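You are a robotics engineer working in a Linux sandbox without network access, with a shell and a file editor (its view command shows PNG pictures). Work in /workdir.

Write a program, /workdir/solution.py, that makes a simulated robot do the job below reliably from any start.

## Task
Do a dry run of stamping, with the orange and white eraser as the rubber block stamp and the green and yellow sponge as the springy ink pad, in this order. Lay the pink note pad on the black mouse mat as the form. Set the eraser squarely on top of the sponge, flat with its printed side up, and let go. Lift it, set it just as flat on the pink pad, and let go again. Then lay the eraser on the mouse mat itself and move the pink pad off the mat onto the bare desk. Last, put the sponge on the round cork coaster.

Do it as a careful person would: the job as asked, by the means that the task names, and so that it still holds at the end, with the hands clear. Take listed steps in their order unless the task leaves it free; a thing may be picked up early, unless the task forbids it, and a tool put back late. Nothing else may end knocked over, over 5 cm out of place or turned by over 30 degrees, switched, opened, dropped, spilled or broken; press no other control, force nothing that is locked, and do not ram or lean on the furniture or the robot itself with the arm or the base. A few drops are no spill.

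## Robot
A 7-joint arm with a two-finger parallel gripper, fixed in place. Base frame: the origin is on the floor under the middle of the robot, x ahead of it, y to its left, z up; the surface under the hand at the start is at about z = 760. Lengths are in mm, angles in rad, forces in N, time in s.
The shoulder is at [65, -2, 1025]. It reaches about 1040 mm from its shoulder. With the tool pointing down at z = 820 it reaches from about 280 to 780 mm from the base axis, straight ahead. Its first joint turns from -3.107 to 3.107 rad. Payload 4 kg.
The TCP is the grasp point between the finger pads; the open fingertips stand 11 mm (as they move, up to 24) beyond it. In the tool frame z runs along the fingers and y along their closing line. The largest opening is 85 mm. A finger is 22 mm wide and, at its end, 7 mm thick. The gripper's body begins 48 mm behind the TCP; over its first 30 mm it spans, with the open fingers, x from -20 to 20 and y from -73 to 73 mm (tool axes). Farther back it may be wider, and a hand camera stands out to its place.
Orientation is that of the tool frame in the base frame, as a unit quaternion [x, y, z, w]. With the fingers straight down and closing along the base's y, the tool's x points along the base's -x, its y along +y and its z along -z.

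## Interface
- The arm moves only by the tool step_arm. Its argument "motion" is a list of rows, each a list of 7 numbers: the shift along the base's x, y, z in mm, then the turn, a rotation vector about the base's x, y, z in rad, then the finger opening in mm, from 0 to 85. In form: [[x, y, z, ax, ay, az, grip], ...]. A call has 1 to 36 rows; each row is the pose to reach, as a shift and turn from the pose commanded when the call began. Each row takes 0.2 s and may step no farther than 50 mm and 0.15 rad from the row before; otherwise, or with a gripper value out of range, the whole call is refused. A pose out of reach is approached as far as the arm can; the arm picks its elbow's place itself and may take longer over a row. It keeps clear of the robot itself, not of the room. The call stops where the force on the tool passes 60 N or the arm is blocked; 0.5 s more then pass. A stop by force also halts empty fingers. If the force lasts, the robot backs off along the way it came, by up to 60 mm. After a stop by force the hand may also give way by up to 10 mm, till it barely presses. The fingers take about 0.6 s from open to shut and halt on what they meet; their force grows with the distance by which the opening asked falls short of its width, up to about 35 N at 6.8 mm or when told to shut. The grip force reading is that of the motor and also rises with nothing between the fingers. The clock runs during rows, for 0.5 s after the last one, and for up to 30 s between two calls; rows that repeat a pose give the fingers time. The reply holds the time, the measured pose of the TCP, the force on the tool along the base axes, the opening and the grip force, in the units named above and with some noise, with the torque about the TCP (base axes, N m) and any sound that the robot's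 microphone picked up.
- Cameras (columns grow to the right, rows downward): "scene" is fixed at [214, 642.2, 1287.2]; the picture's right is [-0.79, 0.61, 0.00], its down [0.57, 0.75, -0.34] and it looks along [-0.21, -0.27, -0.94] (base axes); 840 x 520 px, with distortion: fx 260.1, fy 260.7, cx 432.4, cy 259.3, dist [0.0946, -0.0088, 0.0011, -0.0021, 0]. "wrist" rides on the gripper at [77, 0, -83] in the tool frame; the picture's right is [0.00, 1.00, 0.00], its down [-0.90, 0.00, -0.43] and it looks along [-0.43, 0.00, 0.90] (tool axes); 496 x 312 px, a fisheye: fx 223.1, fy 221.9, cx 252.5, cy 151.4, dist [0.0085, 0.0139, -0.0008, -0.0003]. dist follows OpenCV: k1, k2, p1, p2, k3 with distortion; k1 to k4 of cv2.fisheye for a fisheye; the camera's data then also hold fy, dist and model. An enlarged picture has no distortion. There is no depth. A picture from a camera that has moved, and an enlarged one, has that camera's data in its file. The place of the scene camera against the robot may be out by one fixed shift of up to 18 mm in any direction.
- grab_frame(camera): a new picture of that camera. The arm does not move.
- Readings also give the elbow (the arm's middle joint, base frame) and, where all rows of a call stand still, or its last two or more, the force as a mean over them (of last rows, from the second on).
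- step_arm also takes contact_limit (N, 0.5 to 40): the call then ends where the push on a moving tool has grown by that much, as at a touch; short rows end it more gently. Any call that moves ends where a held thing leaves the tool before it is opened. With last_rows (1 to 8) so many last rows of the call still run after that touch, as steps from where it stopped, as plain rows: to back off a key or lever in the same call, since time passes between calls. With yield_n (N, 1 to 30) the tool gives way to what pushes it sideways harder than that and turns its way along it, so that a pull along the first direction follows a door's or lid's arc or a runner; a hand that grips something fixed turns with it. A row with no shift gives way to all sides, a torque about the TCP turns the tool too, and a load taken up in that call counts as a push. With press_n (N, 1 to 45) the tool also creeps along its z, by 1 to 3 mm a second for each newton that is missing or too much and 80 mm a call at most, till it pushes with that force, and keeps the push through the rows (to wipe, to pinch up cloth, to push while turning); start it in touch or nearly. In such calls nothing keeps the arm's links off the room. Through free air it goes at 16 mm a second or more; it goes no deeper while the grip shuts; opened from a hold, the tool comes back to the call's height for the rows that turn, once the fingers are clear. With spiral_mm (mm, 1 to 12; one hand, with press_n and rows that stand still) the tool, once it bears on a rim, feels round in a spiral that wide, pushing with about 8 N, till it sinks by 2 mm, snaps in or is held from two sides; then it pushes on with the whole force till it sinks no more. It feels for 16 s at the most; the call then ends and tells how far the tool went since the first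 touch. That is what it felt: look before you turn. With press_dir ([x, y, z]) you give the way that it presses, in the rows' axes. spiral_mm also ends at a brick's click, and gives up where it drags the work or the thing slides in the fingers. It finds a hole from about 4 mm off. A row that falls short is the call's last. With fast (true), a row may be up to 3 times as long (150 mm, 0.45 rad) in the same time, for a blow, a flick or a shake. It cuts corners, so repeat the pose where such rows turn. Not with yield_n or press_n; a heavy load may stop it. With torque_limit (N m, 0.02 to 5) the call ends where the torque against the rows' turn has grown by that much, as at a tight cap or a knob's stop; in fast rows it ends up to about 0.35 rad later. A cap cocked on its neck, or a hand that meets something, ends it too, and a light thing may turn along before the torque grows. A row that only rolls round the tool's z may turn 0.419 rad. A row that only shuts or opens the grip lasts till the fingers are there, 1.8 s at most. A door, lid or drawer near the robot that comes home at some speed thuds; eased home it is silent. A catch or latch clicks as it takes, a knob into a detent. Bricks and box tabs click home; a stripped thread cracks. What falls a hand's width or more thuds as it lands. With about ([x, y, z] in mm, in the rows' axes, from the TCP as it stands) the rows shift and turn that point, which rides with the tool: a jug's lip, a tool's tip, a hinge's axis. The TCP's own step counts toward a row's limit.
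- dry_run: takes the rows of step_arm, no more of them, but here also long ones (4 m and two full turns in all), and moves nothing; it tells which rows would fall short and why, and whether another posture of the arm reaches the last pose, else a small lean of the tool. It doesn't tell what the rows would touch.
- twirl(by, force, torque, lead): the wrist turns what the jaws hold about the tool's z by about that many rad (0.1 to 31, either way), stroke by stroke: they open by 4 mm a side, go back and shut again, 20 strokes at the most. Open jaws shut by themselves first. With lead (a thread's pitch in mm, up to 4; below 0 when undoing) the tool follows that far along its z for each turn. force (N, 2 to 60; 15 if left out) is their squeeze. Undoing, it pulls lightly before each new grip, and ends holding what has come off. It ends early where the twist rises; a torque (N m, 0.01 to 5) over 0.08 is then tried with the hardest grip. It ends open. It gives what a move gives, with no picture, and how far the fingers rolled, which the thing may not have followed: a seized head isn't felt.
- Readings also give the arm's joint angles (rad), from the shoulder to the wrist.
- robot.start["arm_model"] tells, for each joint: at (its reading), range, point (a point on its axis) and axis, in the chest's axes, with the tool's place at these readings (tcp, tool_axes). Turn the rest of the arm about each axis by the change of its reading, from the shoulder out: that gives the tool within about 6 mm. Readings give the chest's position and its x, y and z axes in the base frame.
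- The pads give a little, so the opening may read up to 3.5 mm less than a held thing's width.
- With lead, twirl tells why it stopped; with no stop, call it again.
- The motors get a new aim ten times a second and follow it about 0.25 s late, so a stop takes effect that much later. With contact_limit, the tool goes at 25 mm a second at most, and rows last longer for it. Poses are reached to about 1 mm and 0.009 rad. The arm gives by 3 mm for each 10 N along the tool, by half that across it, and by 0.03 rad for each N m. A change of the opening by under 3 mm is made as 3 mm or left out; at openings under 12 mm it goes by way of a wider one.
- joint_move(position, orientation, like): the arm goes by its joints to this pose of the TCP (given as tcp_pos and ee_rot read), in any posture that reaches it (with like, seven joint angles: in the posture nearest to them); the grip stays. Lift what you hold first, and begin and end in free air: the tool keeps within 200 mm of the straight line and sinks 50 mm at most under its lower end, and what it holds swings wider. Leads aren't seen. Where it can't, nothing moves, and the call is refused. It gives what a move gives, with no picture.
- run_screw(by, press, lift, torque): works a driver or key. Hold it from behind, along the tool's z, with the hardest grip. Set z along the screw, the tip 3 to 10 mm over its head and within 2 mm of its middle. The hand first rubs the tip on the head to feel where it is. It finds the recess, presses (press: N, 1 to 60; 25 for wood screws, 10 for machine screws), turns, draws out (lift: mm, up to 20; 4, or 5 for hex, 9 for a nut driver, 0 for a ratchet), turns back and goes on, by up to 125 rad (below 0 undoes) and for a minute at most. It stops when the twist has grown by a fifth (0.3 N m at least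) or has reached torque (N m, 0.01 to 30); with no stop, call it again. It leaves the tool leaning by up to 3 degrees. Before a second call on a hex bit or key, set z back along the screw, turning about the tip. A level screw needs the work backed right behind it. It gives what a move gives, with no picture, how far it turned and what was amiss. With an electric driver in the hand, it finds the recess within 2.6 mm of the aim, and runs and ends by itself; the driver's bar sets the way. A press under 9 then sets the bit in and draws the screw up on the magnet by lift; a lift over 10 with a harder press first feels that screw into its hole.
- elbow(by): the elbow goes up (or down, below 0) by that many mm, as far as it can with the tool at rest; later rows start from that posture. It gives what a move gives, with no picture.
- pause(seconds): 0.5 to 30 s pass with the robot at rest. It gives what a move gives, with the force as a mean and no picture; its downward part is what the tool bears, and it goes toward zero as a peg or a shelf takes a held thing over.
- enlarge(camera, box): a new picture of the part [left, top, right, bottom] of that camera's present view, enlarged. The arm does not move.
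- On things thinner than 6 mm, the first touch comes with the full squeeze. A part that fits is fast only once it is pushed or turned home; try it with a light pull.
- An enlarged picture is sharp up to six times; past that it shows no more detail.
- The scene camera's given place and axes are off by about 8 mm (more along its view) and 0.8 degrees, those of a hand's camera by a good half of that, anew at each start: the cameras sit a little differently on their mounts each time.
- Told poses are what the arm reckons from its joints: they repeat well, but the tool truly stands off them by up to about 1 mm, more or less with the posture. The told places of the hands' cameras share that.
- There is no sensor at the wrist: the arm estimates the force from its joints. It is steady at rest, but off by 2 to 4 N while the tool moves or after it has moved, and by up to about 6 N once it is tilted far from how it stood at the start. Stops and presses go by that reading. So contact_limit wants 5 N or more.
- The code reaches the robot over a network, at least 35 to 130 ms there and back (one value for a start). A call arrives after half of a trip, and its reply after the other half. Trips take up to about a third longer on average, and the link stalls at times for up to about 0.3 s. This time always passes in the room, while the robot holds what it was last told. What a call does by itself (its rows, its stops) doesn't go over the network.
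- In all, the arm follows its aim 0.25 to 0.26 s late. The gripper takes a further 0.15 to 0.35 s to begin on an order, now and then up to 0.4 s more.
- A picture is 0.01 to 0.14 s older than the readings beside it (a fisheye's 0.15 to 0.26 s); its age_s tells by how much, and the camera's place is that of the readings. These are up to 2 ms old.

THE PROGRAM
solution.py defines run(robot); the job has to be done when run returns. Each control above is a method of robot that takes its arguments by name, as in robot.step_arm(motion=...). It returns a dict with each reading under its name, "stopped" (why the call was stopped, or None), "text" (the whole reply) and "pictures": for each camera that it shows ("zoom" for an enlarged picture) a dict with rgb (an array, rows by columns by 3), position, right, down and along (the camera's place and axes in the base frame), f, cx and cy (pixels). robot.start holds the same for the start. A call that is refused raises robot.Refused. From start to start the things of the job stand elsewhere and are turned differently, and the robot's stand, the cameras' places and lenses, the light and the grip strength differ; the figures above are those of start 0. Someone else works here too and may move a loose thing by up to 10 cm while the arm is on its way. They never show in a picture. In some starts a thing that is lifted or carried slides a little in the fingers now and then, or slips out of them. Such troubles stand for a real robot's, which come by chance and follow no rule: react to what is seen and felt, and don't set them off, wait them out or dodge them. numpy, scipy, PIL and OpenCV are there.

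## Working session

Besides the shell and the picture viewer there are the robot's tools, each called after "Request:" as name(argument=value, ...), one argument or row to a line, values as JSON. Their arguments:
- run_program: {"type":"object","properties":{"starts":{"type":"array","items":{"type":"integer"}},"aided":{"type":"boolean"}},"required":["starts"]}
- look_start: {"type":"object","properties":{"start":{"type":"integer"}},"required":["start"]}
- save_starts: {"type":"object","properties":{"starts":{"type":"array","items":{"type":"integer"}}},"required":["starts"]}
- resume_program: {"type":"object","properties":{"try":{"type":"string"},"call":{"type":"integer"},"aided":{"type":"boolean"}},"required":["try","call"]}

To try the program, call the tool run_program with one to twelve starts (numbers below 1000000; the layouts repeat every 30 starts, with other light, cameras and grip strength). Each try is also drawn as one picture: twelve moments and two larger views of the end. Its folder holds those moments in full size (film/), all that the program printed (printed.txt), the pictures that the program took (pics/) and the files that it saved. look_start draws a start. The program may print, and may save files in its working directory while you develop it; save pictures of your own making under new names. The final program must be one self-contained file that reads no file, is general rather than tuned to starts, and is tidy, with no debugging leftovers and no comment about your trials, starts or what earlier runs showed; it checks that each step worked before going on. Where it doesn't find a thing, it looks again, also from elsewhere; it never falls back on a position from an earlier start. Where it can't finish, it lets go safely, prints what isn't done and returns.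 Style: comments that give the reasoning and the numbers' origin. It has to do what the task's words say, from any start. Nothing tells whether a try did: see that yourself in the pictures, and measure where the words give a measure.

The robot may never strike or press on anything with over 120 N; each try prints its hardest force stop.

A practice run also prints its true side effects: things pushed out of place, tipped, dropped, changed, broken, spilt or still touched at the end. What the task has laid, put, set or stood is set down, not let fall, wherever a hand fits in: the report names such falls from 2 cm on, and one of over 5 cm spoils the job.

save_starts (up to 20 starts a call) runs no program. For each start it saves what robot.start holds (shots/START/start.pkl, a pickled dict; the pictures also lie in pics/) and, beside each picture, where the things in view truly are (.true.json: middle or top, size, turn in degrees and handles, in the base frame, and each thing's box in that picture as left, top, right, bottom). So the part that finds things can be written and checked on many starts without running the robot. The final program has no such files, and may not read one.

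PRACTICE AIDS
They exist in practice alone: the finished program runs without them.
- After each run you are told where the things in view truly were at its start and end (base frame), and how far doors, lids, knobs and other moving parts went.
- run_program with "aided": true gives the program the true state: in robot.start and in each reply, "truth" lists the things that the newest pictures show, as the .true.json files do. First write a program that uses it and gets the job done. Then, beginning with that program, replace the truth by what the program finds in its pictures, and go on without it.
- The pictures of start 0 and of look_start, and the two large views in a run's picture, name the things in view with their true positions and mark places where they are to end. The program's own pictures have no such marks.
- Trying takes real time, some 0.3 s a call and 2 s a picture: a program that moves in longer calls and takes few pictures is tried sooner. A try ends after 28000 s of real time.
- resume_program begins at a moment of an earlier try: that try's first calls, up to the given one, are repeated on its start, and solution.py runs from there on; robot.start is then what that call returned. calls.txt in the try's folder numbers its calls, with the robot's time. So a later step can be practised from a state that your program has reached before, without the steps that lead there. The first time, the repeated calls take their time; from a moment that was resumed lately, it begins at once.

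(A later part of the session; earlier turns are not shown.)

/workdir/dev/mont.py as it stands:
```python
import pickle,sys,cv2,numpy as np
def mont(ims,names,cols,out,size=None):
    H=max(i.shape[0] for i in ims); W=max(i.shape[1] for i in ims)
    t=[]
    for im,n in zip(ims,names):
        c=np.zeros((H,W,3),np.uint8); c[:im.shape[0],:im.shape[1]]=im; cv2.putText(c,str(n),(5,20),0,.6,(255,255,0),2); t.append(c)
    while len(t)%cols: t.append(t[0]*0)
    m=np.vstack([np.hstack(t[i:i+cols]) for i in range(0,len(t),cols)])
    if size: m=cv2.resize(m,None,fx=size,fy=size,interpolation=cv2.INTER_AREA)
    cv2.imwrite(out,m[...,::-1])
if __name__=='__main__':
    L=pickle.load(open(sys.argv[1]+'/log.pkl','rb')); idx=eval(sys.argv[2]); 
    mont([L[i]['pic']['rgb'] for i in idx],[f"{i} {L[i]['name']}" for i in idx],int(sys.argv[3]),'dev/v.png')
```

Request:
run_program(
  starts=[2,9,17],
  aided=true,
)

```text
start 2: the program ran to its end; ended at 194 s after 130 calls; force stops 0; side effects: none; picture: runs/009_start2/film.png
truly, at the start (base frame, mm): sticky notes middle [385.0, 386.0, 765.0], turned -45.0 degrees; mouse mat middle [646.0, 304.0, 761.0], turned -46.0 degrees; eraser middle [209.0, 521.0, 766.0], turned -55.0 degrees; sponge middle [735.0, 311.0, 779.0]; plywood desk top [636.0, 495.0, 760.0], turned -45.0 degrees; coaster middle [169.0, 810.0, 763.0], turned -151.0 degrees; computer mouse middle [568.0, 329.0, 783.0], turned -45.0 degrees; right mouse button middle [600.0, 345.0, 789.0], slid to -0.0 (shut 0.0, open 1.0); left mouse button middle [577.0, 364.0, 789.0], slid to -0.0 (shut 0.0, open 1.0); number pad enter key middle [475.0, 401.0, 786.0], slid to -0.0 (shut 0.0, open 4.0); number pad dot key middle [455.0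, 408.0, 785.0], slid to -0.0 (shut 0.0, open 4.0); number pad three key middle [468.0, 421.0, 786.0], slid to -0.0 (shut 0.0, open 4.0); number pad zero key middle [435.0, 428.0, 785.0], slid to -0.0 (shut 0.0, open 4.0); number pad plus key middle [502.0, 428.0, 788.0], slid to -0.0 (shut 0.0, open 4.0); number pad two key middle [455.0, 435.0, 786.0], slid to -0.0 (shut 0.0, open 4.0); number pad six key middle [482.0, 435.0, 787.0], slid to -0.0 (shut 0.0, open 4.0)
truly, at the end (base frame, mm): sticky notes middle [613.0, 221.0, 768.0], turned -45.0 degrees; mouse mat middle [646.0, 304.0, 761.0], turned -46.0 degrees; eraser middle [613.0, 220.0, 779.0], turned -45.0 degrees; sponge middle [733.0, 315.0, 779.0]; plywood desk top [636.0, 495.0, 760.0], turned -45.0 degrees; coaster middle [169.0, 810.0, 763.0], turned -151.0 degrees; computer mouse middle [568.0, 329.0, 783.0], turned -45.0 degrees; right mouse button middle [600.0, 345.0, 789.0], slid to -0.0 (shut 0.0, open 1.0); scroll wheel middle [589.0, 355.0, 786.0], turned to -0.0 degrees (shut 0.0, open 360.0); left mouse button middle [577.0, 365.0, 789.0], slid to -0.0 (shut 0.0, open 1.0); number pad enter key middle [475.0, 401.0, 786.0], slid to -0.0 (shut 0.0, open 4.0); number pad plus key middle [502.0, 428.0, 788.0], slid to -0.0 (shut 0.0, open 4.0); number pad dot key middle [455.0, 408.0, 785.0], slid to -0.0 (shut 0.0, open 4.0); number pad three key middle [468.0, 421.0, 786.0], slid to -0.0 (shut 0.0, open 4.0); number pad minus key middle [522.0, 449.0, 790.0], slid to -0.0 (shut 0.0, open 4.0); number pad six key middle [482.0, 435.0, 787.0], slid to -0.0 (shut 0.0, open 4.0)
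truly, parts that move: right mouse button slides from 0 (shut) to 1 (open) mm: -0 at the start, -0 to -0 on the way, -0 at the end; left mouse button slides from 0 (shut) to 1 (open) mm: -0 at the start, -0 to -0 on the way, -0 at the end; number pad enter key slides from 0 (shut) to 4 (open) mm: -0 at the start, -0 to -0 on the way, -0 at the end; number pad dot key slides from 0 (shut) to 4 (open) mm: -0 at the start, -0 to -0 on the way, -0 at the end; number pad three key slides from 0 (shut) to 4 (open) mm: -0 at the start, -0 to -0 on the way, -0 at the end; number pad zero key slides from 0 (shut) to 4 (open) mm: -0 at the start, -0 to -0 on the way, -0 at the end; number pad plus key slides from 0 (shut) to 4 (open) mm: -0 at the start, -0 to -0 on the way, -0 at the end; number pad two key slides from 0 (shut) to 4 (open) mm: -0 at the start, -0 to -0 on the way, -0 at the end
Mishap: the eraser does not lie as it should on the sponge
Mishap: the eraser does not lie as it should on the note pad
Mishap: the eraser is no longer where it was
Mishap: the eraser is no longer where it was
Mishap: the eraser is no longer where it was
Mishap: the eraser is no longer where it was
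Mishap: the eraser is no longer where it was
Stopped: gave up after 6 attempts
Not done: eraser onto note pad, eraser onto mouse mat, note pad onto bare desk, sponge onto coaster

start 9: the program ran to its end; ended at 179 s after 111 calls; force stops 0; side effects: none; picture: runs/009_start9/film.png
truly, at the start (base frame, mm): sticky notes middle [291.0, 320.0, 765.0], turned -50.0 degrees; mouse mat middle [575.0, 233.0, 761.0], turned -46.0 degrees; eraser middle [207.0, 404.0, 766.0], turned 140.0 degrees; sponge middle [665.0, 241.0, 779.0]; plywood desk top [566.0, 424.0, 760.0], turned -45.0 degrees; coaster middle [60.0, 675.0, 763.0], turned -45.0 degrees; intake fan middle [831.0, -31.0, 865.0], turned to -0.0 degrees (shut 0.0, open 360.0); computer glass door middle [799.0, 190.0, 996.0], turned to 0.0 degrees (shut 0.0, open 48.0); computer mouse middle [498.0, 259.0, 783.0], turned -45.0 degrees; right mouse button middle [529.0, 274.0, 789.0], slid to -0.0 (shut 0.0, open 1.0); scroll wheel middle [518.0, 284.0, 786.0], turned to -0.0 degrees (shut 0.0, open 360.0); left mouse button middle [507.0, 294.0, 789.0], slid to -0.0 (shut 0.0, open 1.0); processor fan middle [921.0, 150.0, 1070.0], turned to 0.0 degrees (shut 0.0, open 360.0); dust filter tray middle [859.0, 125.0, 775.0], slid to 0.0 (shut 0.0, open 190.0); desktop computer middle [897.0, 99.0, 982.0], turned -45.0 degrees; number pad enter key middle [405.0, 330.0, 786.0], slid to -0.0 (shut 0.0, open 4.0)
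truly, at the end (base frame, mm): sticky notes middle [546.0, 148.0, 768.0], turned -45.0 degrees; mouse mat middle [576.0, 233.0, 761.0], turned -46.0 degrees; eraser middle [545.0, 147.0, 779.0], turned 135.0 degrees; sponge middle [665.0, 241.0, 779.0]; plywood desk top [566.0, 424.0, 760.0], turned -45.0 degrees; coaster middle [60.0, 675.0, 763.0], turned -45.0 degrees; computer mouse middle [498.0, 259.0, 783.0], turned -45.0 degrees; right mouse button middle [529.0, 274.0, 789.0], slid to -0.0 (shut 0.0, open 1.0); scroll wheel middle [518.0, 284.0, 786.0], turned to -0.0 degrees (shut 0.0, open 360.0); left mouse button middle [507.0, 294.0, 789.0], slid to -0.0 (shut 0.0, open 1.0); number pad enter key middle [405.0, 330.0, 786.0], slid to -0.0 (shut 0.0, open 4.0); number pad plus key middle [431.0, 358.0, 788.0], slid to -0.0 (shut 0.0, open 4.0); number pad dot key middle [384.0, 337.0, 785.0], slid to -0.0 (shut 0.0, open 4.0); number pad three key middle [398.0, 350.0, 786.0], slid to -0.0 (shut 0.0, open 4.0); number pad minus key middle [451.0, 378.0, 790.0], slid to -0.0 (shut 0.0, open 4.0); number pad six key middle [411.0, 364.0, 787.0], slid to -0.0 (shut 0.0, open 4.0)
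truly, parts that move: intake fan turns from 0 (shut) to 360 (open) degrees: -0 at the start, -0 to -0 on the way, -0 at the end; computer glass door turns from 0 (shut) to 48 (open) degrees: 0 at the start, 0 to 0 on the way, 0 at the end; right mouse button slides from 0 (shut) to 1 (open) mm: -0 at the start, -0 to -0 on the way, -0 at the end; scroll wheel turns from 0 (shut) to 360 (open) degrees: -0 at the start, -0 to -0 on the way, -0 at the end; left mouse button slides from 0 (shut) to 1 (open) mm: -0 at the start, -0 to -0 on the way, -0 at the end; processor fan turns from 0 (shut) to 360 (open) degrees: 0 at the start, 0 to 0 on the way, 0 at the end; dust filter tray slides from 0 (shut) to 190 (open) mm: 0 at the start, 0 to 0 on the way, 0 at the end; number pad enter key slides from 0 (shut) to 4 (open) mm: -0 at the start, -0 to -0 on the way, -0 at the end
Mishap: the eraser does not lie as it should on the note pad
Mishap: the eraser is no longer where it was
Mishap: the eraser is no longer where it was
Mishap: the eraser is no longer where it was
Mishap: the eraser is no longer where it was
Mishap: the eraser is no longer where it was
Stopped: gave up after 6 attempts
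Not done: eraser onto note pad, eraser onto mouse mat, note pad onto bare desk, sponge onto coaster

start 17: the program ran to its end; ended at 199 s after 130 calls; force stops 0; side effects: none; picture: runs/009_start17/film.png
truly, at the start (base frame, mm): sticky notes middle [350.0, 350.0, 765.0], turned -45.0 degrees; mouse mat middle [611.0, 268.0, 761.0], turned -46.0 degrees; eraser middle [182.0, 502.0, 766.0], turned 79.0 degrees; sponge middle [700.0, 276.0, 779.0]; plywood desk top [601.0, 460.0, 760.0], turned -45.0 degrees; coaster middle [163.0, 784.0, 763.0], turned -45.0 degrees; computer mouse middle [533.0, 294.0, 783.0], turned -45.0 degrees; right mouse button middle [565.0, 309.0, 789.0], slid to -0.0 (shut 0.0, open 1.0); left mouse button middle [542.0, 329.0, 789.0], slid to -0.0 (shut 0.0, open 1.0); number pad enter key middle [440.0, 366.0, 786.0], slid to -0.0 (shut 0.0, open 4.0); number pad dot key middle [420.0, 372.0, 785.0], slid to -0.0 (shut 0.0, open 4.0); number pad three key middle [433.0, 386.0, 786.0], slid to -0.0 (shut 0.0, open 4.0); number pad zero key middle [399.0, 392.0, 785.0], slid to -0.0 (shut 0.0, open 4.0); number pad plus key middle [467.0, 393.0, 788.0], slid to -0.0 (shut 0.0, open 4.0); number pad two key middle [420.0, 399.0, 786.0], slid to -0.0 (shut 0.0, open 4.0); number pad six key middle [446.0, 399.0, 787.0], slid to -0.0 (shut 0.0, open 4.0)
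truly, at the end (base frame, mm): sticky notes middle [574.0, 191.0, 768.0], turned -46.0 degrees; mouse mat middle [611.0, 268.0, 761.0], turned -46.0 degrees; eraser middle [572.0, 192.0, 779.0], turned -46.0 degrees; sponge middle [702.0, 271.0, 779.0]; plywood desk top [601.0, 460.0, 760.0], turned -45.0 degrees; coaster middle [163.0, 784.0, 763.0], turned -45.0 degrees; computer mouse middle [533.0, 294.0, 783.0], turned -45.0 degrees; right mouse button middle [565.0, 309.0, 789.0], slid to -0.0 (shut 0.0, open 1.0); scroll wheel middle [553.0, 319.0, 786.0], turned to -0.0 degrees (shut 0.0, open 360.0); forward thumb button middle [517.0, 323.0, 784.0], slid to -0.0 (shut 0.0, open 1.0); left mouse button middle [542.0, 329.0, 789.0], slid to -0.0 (shut 0.0, open 1.0); number pad enter key middle [440.0, 366.0, 786.0], slid to -0.0 (shut 0.0, open 4.0); number pad plus key middle [467.0, 393.0, 788.0], slid to -0.0 (shut 0.0, open 4.0); number pad dot key middle [420.0, 372.0, 785.0], slid to -0.0 (shut 0.0, open 4.0); number pad three key middle [433.0, 386.0, 786.0], slid to -0.0 (shut 0.0, open 4.0); number pad six key middle [446.0, 399.0, 787.0], slid to -0.0 (shut 0.0, open 4.0)
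truly, parts that move: right mouse button slides from 0 (shut) to 1 (open) mm: -0 at the start, -0 to -0 on the way, -0 at the end; left mouse button slides from 0 (shut) to 1 (open) mm: -0 at the start, -0 to -0 on the way, -0 at the end; number pad enter key slides from 0 (shut) to 4 (open) mm: -0 at the start, -0 to -0 on the way, -0 at the end; number pad dot key slides from 0 (shut) to 4 (open) mm: -0 at the start, -0 to -0 on the way, -0 at the end; number pad three key slides from 0 (shut) to 4 (open) mm: -0 at the start, -0 to -0 on the way, -0 at the end; number pad zero key slides from 0 (shut) to 4 (open) mm: -0 at the start, -0 to -0 on the way, -0 at the end; number pad plus key slides from 0 (shut) to 4 (open) mm: -0 at the start, -0 to -0 on the way, -0 at the end; number pad two key slides from 0 (shut) to 4 (open) mm: -0 at the start, -0 to -0 on the way, -0 at the end
Mishap: the eraser does not lie as it should on the note pad
Mishap: the eraser is not in the fingers
Mishap: the eraser is not in the fingers
Mishap: the eraser is not in the fingers
Mishap: the eraser is not in the fingers
Mishap: the eraser is not in the fingers
Stopped: gave up after 6 attempts
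Not done: eraser onto note pad, eraser onto mouse mat, note pad onto bare desk, sponge onto coaster
```

```bash
cd /workdir && grep -v "rows=" runs/009_start2/out.txt | cut -c1-260 | head -60; python3 dev/mont.py runs/009_start2 "range(9,24)" 5
```

```text
  [3] PIC 0 calibrate/sight_pad
  [5] PIC 1 calibrate/sight_pad
  [7] PIC 2 survey/calibrate
  [9] PIC 3 survey/calibrate
  [11] PIC 4 survey/calibrate
  [16] PIC 5 survey/calibrate
    mount [-1.2  5.3 -1.4] [-0.16  0.02  0.06] level 760.7  err=[ 0.4 -0.   0.7] tilt=0
  [18] PIC 6 survey
  [20] PIC 7 survey
  [21] PIC 8 survey
      sees (0.3s) sponge [294. 238.   3.] yaw=-176 err=[-3.8  6.6  0.7] tilt=None; note pad [ 0. 44. -0.] yaw=90 err=[1.  0.5 0.6] tilt=0; eraser [-219.   17.   -0.] yaw=-10 err=[ 1.9 -0.3  0.7] tilt=0
  [23] PIC 9 transfer/survey_mat
      sees (0.4s) sponge [302. 237.   3.] yaw=178 err=[0.6 0.2 0.8] tilt=None; note pad [ 2. 45. -0.] yaw=179 err=[ 2.6 -0.8  0.6] tilt=0
    plan (0.1s) note pad->mouse mat width=76.0 lean=0.00 toolyaw=90 place=[278.  86.   3.] yaw=-180 stretch=599
  [26] PIC 10 transfer/pick
      sees (0.2s) note pad [-0. 43.  0.] yaw=90 err=[-0.3 -0.4  0.7] tilt=0
  [31] PIC 11 transfer/pick
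      sees (0.1s) 
  [36] PIC 12 transfer
      sees (0.2s) note pad [278.  87.   3.] yaw=90 err=[ 0.8 -0.   0.7] tilt=0
    plan (0.1s) eraser->sponge width=62.0 lean=0.45 toolyaw=88 place=[302. 237.  35.] yaw=-2 stretch=619
  [39] PIC 13 transfer/pick
      sees (0.3s) eraser [-221.   15.    0.] yaw=-9 err=[-0.9  0.2  0.7] tilt=0
  [44] PIC 14 transfer/pick
      sees (0.2s) 
  [46] PIC 15 transfer/bring
      sees (0.4s) sponge [302. 237.   3.] yaw=178 err=[0.6 0.2 0.8] tilt=None; note pad [278.  87.   3.] yaw=90 err=[ 0.8 -0.   0.7] tilt=0
    plan (0.0s) eraser->sponge width=62.0 lean=0.45 toolyaw=88 place=[302. 237.  35.] yaw=-2 stretch=619
  [48] PIC 16 transfer/bring
      sees (0.1s) sponge [302. 237.   3.] yaw=178 err=[0.6 0.2 0.8] tilt=None
    plan (0.0s) eraser->sponge width=62.0 lean=0.45 toolyaw=88 place=[302. 237.  35.] yaw=-2 stretch=619
  [53] PIC 17 transfer
      sees (0.3s) sponge [296. 238.   3.] yaw=180 err=[-0.3  1.7  0.7] tilt=None; note pad [277.  87.   3.] yaw=180 err=[-0.1  0.6  0.7] tilt=0; eraser [307. 237.  35.] yaw=-3 err=[-0.4  1.5  0.8] tilt=0
PRINT Mishap: the eraser does not lie as it should on the sponge
  [55] PIC 18 find/look_over
      sees (0.3s) sponge [296. 238.   3.] yaw=-180 err=[-0.7  2.2  0.7] tilt=None; note pad [277.  87.   3.] yaw=180 err=[-0.1  0.6  0.7] tilt=0; eraser [307. 237.  35.] yaw=-3 err=[-0.2  1.4  0.7] tilt=0
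  [57] PIC 19 find/look_over
      sees (0.3s) sponge [297. 238.   3.] yaw=-180 err=[-0.2  1.4  0.7] tilt=None; note pad [278.  87.   3.] yaw=90 err=[-0.   0.3  0.7] tilt=0; eraser [308. 237.  35.] yaw=-2 err=[0.1 0.9 0.7] tilt=0
    plan (0.1s) eraser->sponge width=62.0 lean=0.45 toolyaw=90 place=[297. 238.  35.] yaw=0 stretch=619
  [60] PIC 20 transfer/pick
      sees (0.2s) sponge [296. 237.   3.] yaw=180 err=[-0.7  1.4  0.7] tilt=None; eraser [307. 236.  35.] yaw=-3 err=[-0.7  0.6  0.7] tilt=0
  [65] PIC 21 transfer/pick
      sees (0.2s) sponge [296. 237.   3.] yaw=180 err=[-0.7  1.4  0.7] tilt=None
  [66] PIC 22 transfer/bring
      sees (0.2s) sponge [296. 237.   3.] yaw=180 err=[-0.7  1.4  0.7] tilt=None
    plan (0.0s) eraser->sponge width=62.0 lean=0.45 toolyaw=90 place=[296. 237.  35.] yaw=-0 stretch=619
  [68] PIC 23 transfer/bring
      sees (0.1s) sponge [296. 237.   3.] yaw=180 err=[-0.7  1.4  0.7] tilt=None
    plan (0.1s) eraser->sponge width=62.0 lean=0.45 toolyaw=90 place=[296. 237.  35.] yaw=-0 stretch=619
  [73] PIC 24 transfer
      sees (0.4s) sponge [296. 238.   3.] yaw=180 err=[-0.9  0.8  0.7] tilt=None; note pad [278.  87.   3.] yaw=90 err=[-0.   0.3  0.7] tilt=0; eraser [297. 237.  35.] yaw=0 err=[-1.3  0.8  0.8] tilt=0
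    plan (0.1s) eraser->note pad width=22.0 lean=0.45 toolyaw=-0 place=[278.  87.  13.] yaw=-0 stretch=558
  [76] PIC 25 transfer/pick
      sees (0.3s) sponge [296. 239.   3.] yaw=179 err=[0.3 1.6 0.8] tilt=None; note pad [278.  87.   3.] yaw=90 err=[-0.   0.3  0.7] tilt=0; eraser [298. 238.  35.] yaw=-0 err=[0.1 1.  0.8] tilt=0
  [81] PIC 26 transfer/pick
      sees (0.2s) sponge [296. 239.   3.] yaw=179 err=[0.3 1.6 0.8] tilt=None; note pad [278.  87.   3.] yaw=90 err=[-0.   0.3  0.7] tilt=0
  [83] PIC 27 transfer/bring
      sees (0.2s) sponge [296. 239.   3.] yaw=179 err=[0.3 1.6 0.8] tilt=None; note pad [278.  87.   3.] yaw=90 err=[-0.   0.3  0.7] tilt=0
    plan (0.1s) eraser->note pad width=22.0 lean=0.45 toolyaw=-0 place=[278.  87.  13.] yaw=-0 stretch=558
  [85] PIC 28 transfer/bring
```

View /workdir/dev/v.png

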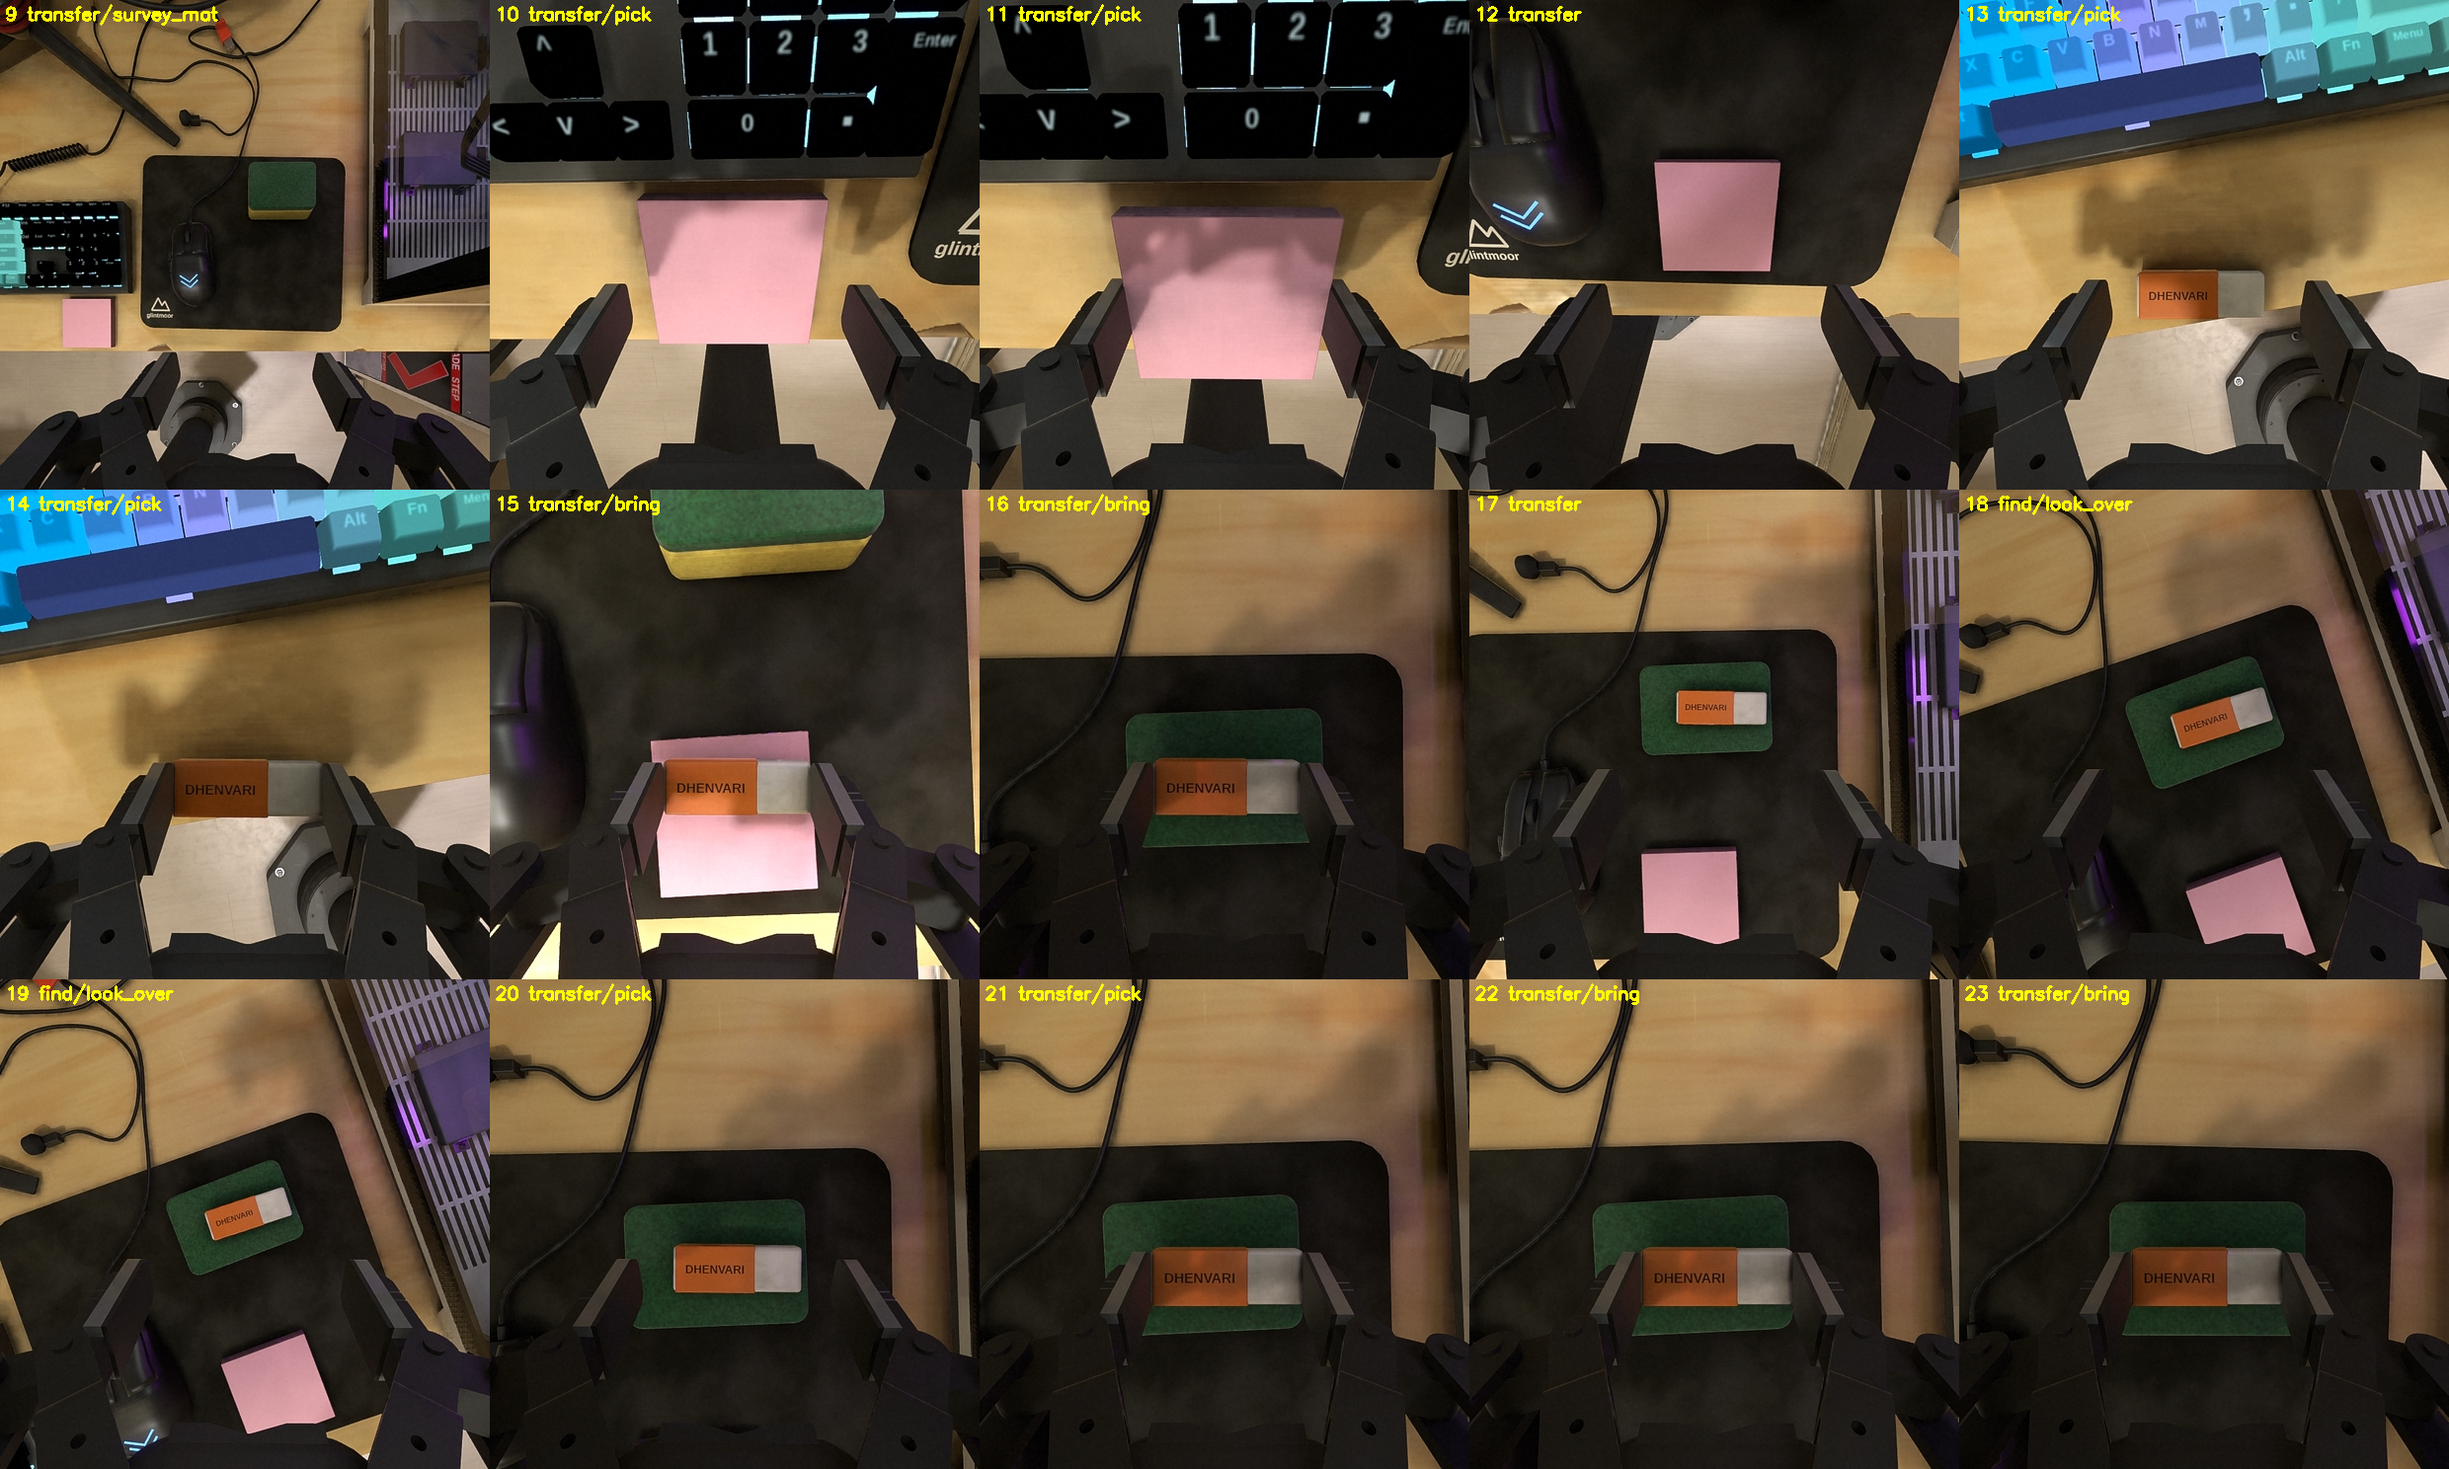

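```bash
cd /workdir && sed -n '/\[39\]/,/\[53\]/p' runs/009_start2/out.txt | cut -c1-200; sed -n '/\[66\]/,/\[100\]/p' runs/009_start2/out.txt | cut -c1-260;  python3 dev/mont.py runs/009_start2 "range(25,35)" 5
```

```text
  [39] PIC 13 transfer/pick
      sees (0.3s) eraser [-221.   15.    0.] yaw=-9 err=[-0.9  0.2  0.7] tilt=0
  [40] t=71 transfer/pick rows=2 z=807.5 w=78.1 f=0.0 F=[-0.5, -0.3, -1.9] q6,7=[0.337, -1.426] 
  [41] t=73 transfer/pick rows=10 z=783.2 w=78.1 f=0.0 F=[0.2, -1.5, -1.3] q6,7=[0.279, -1.447] 
  [42] t=75 transfer/pick rows=1 z=783.4 w=62.1 f=19.1 F=[0.7, -1.7, 1.5] q6,7=[0.279, -1.447] 
  [43] t=76 transfer/pick rows=3 z=795.0 w=62.1 f=19.3 F=[-0.8, -1.7, -1.7] q6,7=[0.326, -1.424] 
  [44] PIC 14 transfer/pick
      sees (0.2s) 
  [45] t=83 bring/carry rows=30 z=807.8 w=62.1 f=18.5 F=[-1.1, -0.7, -0.7] q6,7=[0.449, -0.414] 
  [46] PIC 15 transfer/bring
      sees (0.4s) sponge [302. 237.   3.] yaw=178 err=[0.6 0.2 0.8] tilt=None; note pad [278.  87.   3.] yaw=90 err=[ 0.8 -0.   0.7] tilt=0
    plan (0.0s) eraser->sponge width=62.0 lean=0.45 toolyaw=88 place=[302. 237.  35.] yaw=-2 stretch=619
  [47] t=87 bring/carry rows=10 z=830.3 w=62.1 f=19.0 F=[0.0, -0.6, -0.8] q6,7=[0.799, -0.105] 
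  [48] PIC 16 transfer/bring
      sees (0.1s) sponge [302. 237.   3.] yaw=178 err=[0.6 0.2 0.8] tilt=None
    plan (0.0s) eraser->sponge width=62.0 lean=0.45 toolyaw=88 place=[302. 237.  35.] yaw=-2 stretch=619
  [49] t=88 bring/carry rows=2 z=830.1 w=62.1 f=18.7 F=[-0.1, -0.8, -0.7] q6,7=[0.798, -0.115] 
  [50] t=90 transfer/set_down rows=8 z=821.1 w=62.1 f=18.6 F=[0.7, -2.7, 0.1] q6,7=[0.77, -0.134] stopped in row 8: the force on the tool changed by as much as was asked; the commanded pose now lies o
  [51] t=92 transfer/set_down rows=1 z=819.9 w=78.1 f=0.0 F=[-0.5, -1.2, -1.6] q6,7=[0.768, -0.134] 
  [52] t=93 transfer/set_down rows=5 z=901.6 w=78.1 f=0.0 F=[-0.6, -0.4, -1.7] q6,7=[0.848, -0.096] 
  [53] PIC 17 transfer
  [66] PIC 22 transfer/bring
      sees (0.2s) sponge [296. 237.   3.] yaw=180 err=[-0.7  1.4  0.7] tilt=None
    plan (0.0s) eraser->sponge width=62.0 lean=0.45 toolyaw=90 place=[296. 237.  35.] yaw=-0 stretch=619
  [67] t=109 bring/carry rows=2 z=830.0 w=62.1 f=18.7 F=[0.4, -0.9, -1.5] q6,7=[0.792, -0.066] 
  [68] PIC 23 transfer/bring
      sees (0.1s) sponge [296. 237.   3.] yaw=180 err=[-0.7  1.4  0.7] tilt=None
    plan (0.1s) eraser->sponge width=62.0 lean=0.45 toolyaw=90 place=[296. 237.  35.] yaw=-0 stretch=619
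  [69] t=111 bring/carry rows=2 z=829.7 w=62.1 f=19.1 F=[0.4, -0.9, -1.5] q6,7=[0.792, -0.066] 
  [70] t=113 transfer/set_down rows=8 z=816.9 w=62.1 f=19.1 F=[-0.6, -0.7, 0.0] q6,7=[0.77, -0.079] 
  [71] t=114 transfer/set_down rows=1 z=816.2 w=78.1 f=0.0 F=[-0.2, -0.2, -0.7] q6,7=[0.784, -0.073] 
  [72] t=116 transfer/set_down rows=5 z=898.5 w=78.1 f=0.0 F=[-0.4, -1.8, -1.6] q6,7=[0.869, -0.059] 
  [73] PIC 24 transfer
      sees (0.4s) sponge [296. 238.   3.] yaw=180 err=[-0.9  0.8  0.7] tilt=None; note pad [278.  87.   3.] yaw=90 err=[-0.   0.3  0.7] tilt=0; eraser [297. 237.  35.] yaw=0 err=[-1.3  0.8  0.8] tilt=0
    plan (0.1s) eraser->note pad width=22.0 lean=0.45 toolyaw=-0 place=[278.  87.  13.] yaw=-0 stretch=558
  [74] t=120 transfer/pick rows=14 z=870.0 w=38.1 f=0.1 F=[-0.8, -0.4, -0.5] q6,7=[1.466, -1.562] 
  [75] t=122 transfer/pick rows=8 z=847.4 w=38.1 f=0.1 F=[-0.8, 0.3, -1.2] q6,7=[1.419, -1.548] 
  [76] PIC 25 transfer/pick
      sees (0.3s) sponge [296. 239.   3.] yaw=179 err=[0.3 1.6 0.8] tilt=None; note pad [278.  87.   3.] yaw=90 err=[-0.   0.3  0.7] tilt=0; eraser [298. 238.  35.] yaw=-0 err=[0.1 1.  0.8] tilt=0
  [77] t=123 transfer/pick rows=2 z=847.2 w=38.1 f=0.0 F=[-1.0, -0.5, -1.4] q6,7=[1.428, -1.538] 
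  [78] t=126 transfer/pick rows=9 z=823.3 w=38.1 f=0.1 F=[0.0, -0.9, -0.3] q6,7=[1.391, -1.569] 
  [79] t=128 transfer/pick rows=1 z=823.6 w=22.1 f=18.1 F=[0.1, -0.8, -0.3] q6,7=[1.391, -1.569] 
  [80] t=129 transfer/pick rows=3 z=835.2 w=22.1 f=19.4 F=[0.3, -0.4, -1.5] q6,7=[1.412, -1.555] 
  [81] PIC 26 transfer/pick
      sees (0.2s) sponge [296. 239.   3.] yaw=179 err=[0.3 1.6 0.8] tilt=None; note pad [278.  87.   3.] yaw=90 err=[-0.   0.3  0.7] tilt=0
  [82] t=130 bring/carry rows=2 z=835.4 w=22.1 f=19.6 F=[-2.0, 0.2, -1.5] q6,7=[1.339, -1.641] 
  [83] PIC 27 transfer/bring
      sees (0.2s) sponge [296. 239.   3.] yaw=179 err=[0.3 1.6 0.8] tilt=None; note pad [278.  87.   3.] yaw=90 err=[-0.   0.3  0.7] tilt=0
    plan (0.1s) eraser->note pad width=22.0 lean=0.45 toolyaw=-0 place=[278.  87.  13.] yaw=-0 stretch=558
  [84] t=133 bring/carry rows=10 z=813.0 w=22.1 f=18.9 F=[0.6, -0.1, -1.1] q6,7=[0.986, -1.962] 
  [85] PIC 28 transfer/bring
      sees (0.2s) note pad [278.  87.   3.] yaw=90 err=[-0.   0.3  0.7] tilt=0
    plan (0.0s) eraser->note pad width=22.0 lean=0.45 toolyaw=-0 place=[278.  87.  13.] yaw=-0 stretch=558
  [86] t=135 bring/carry rows=2 z=812.8 w=22.1 f=18.5 F=[0.7, -0.1, -1.1] q6,7=[0.986, -1.96] 
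  [87] t=137 transfer/set_down rows=10 z=805.7 w=22.1 f=19.2 F=[-0.8, -1.0, 0.9] q6,7=[0.974, -1.969] stopped in row 7: the force on the tool changed by as much as was asked; the commanded pose now lies on the row's line, as far along as the tool got
  [88] t=138 transfer/set_down rows=1 z=805.6 w=38.1 f=0.0 F=[-0.7, -1.0, -0.2] q6,7=[0.974, -1.969] 
  [89] t=140 transfer/set_down rows=5 z=887.5 w=38.1 f=0.1 F=[-1.2, 0.4, -0.4] q6,7=[1.122, -1.92] 
  [90] PIC 29 transfer
      sees (0.3s) sponge [296. 235.   3.] yaw=-180 err=[-2.7 -1.5  0.7] tilt=None; note pad [278.  87.   3.] yaw=180 err=[0.5 0.1 0.7] tilt=0; eraser [279.  87.   3.] yaw=-1 err=[ 0.7  0.7 -9.3] tilt=0
PRINT Mishap: the eraser does not lie as it should on the note pad
  [91] t=142 find/look_over rows=10 z=885.1 w=38.1 f=0.0 F=[-0.7, 0.3, -1.6] q6,7=[0.525, -0.845] 
  [92] PIC 30 find/look_over
      sees (0.3s) sponge [296. 235.   3.] yaw=-180 err=[-2.7 -1.5  0.7] tilt=None; note pad [278.  86.   3.] yaw=90 err=[-0.1  0.1  0.7] tilt=0; eraser [277.  86.   3.] yaw=-1 err=[-0.5  1.  -9.3] tilt=0
  [93] t=144 find/look_over rows=2 z=885.8 w=38.1 f=0.0 F=[-0.9, -0.6, -1.4] q6,7=[0.527, -0.846] 
  [94] PIC 31 find/look_over
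      sees (0.3s) sponge [296. 235.   3.] yaw=-180 err=[-2.7 -1.5  0.7] tilt=None; note pad [277.  87.   3.] yaw=90 err=[-0.2  0.4  0.7] tilt=0; eraser [277.  86.   3.] yaw=-1 err=[-0.4  1.5 -9.3] tilt=0
    plan (0.1s) eraser->note pad width=62.0 lean=0.45 toolyaw=90 place=[277.  87.  13.] yaw=-0 stretch=474
  [95] t=146 transfer/pick rows=5 z=870.4 w=78.1 f=0.1 F=[0.4, 0.2, -1.7] q6,7=[0.545, -0.276] 
  [96] t=150 transfer/pick rows=16 z=810.2 w=78.1 f=0.0 F=[-0.2, -1.9, -2.2] q6,7=[0.473, -0.389] 
  [97] PIC 32 transfer/pick
      sees (0.3s) note pad [277.  86.   3.] yaw=180 err=[-1.2  0.3  0.8] tilt=0; eraser [277.  85.  13.] yaw=-1 err=[-1.5  0.9  0.8] tilt=0
PRINT Mishap: the eraser is no longer where it was
  [98] t=152 free_hand rows=5 z=882.1 w=78.1 f=0.1 F=[0.7, -1.0, -1.1] q6,7=[0.6, -0.248] 
  [99] t=153 find/look_over rows=4 z=885.8 w=78.1 f=0.1 F=[-1.1, -1.1, -0.8] q6,7=[0.496, -0.785] 
  [100] PIC 33 find/look_over
```

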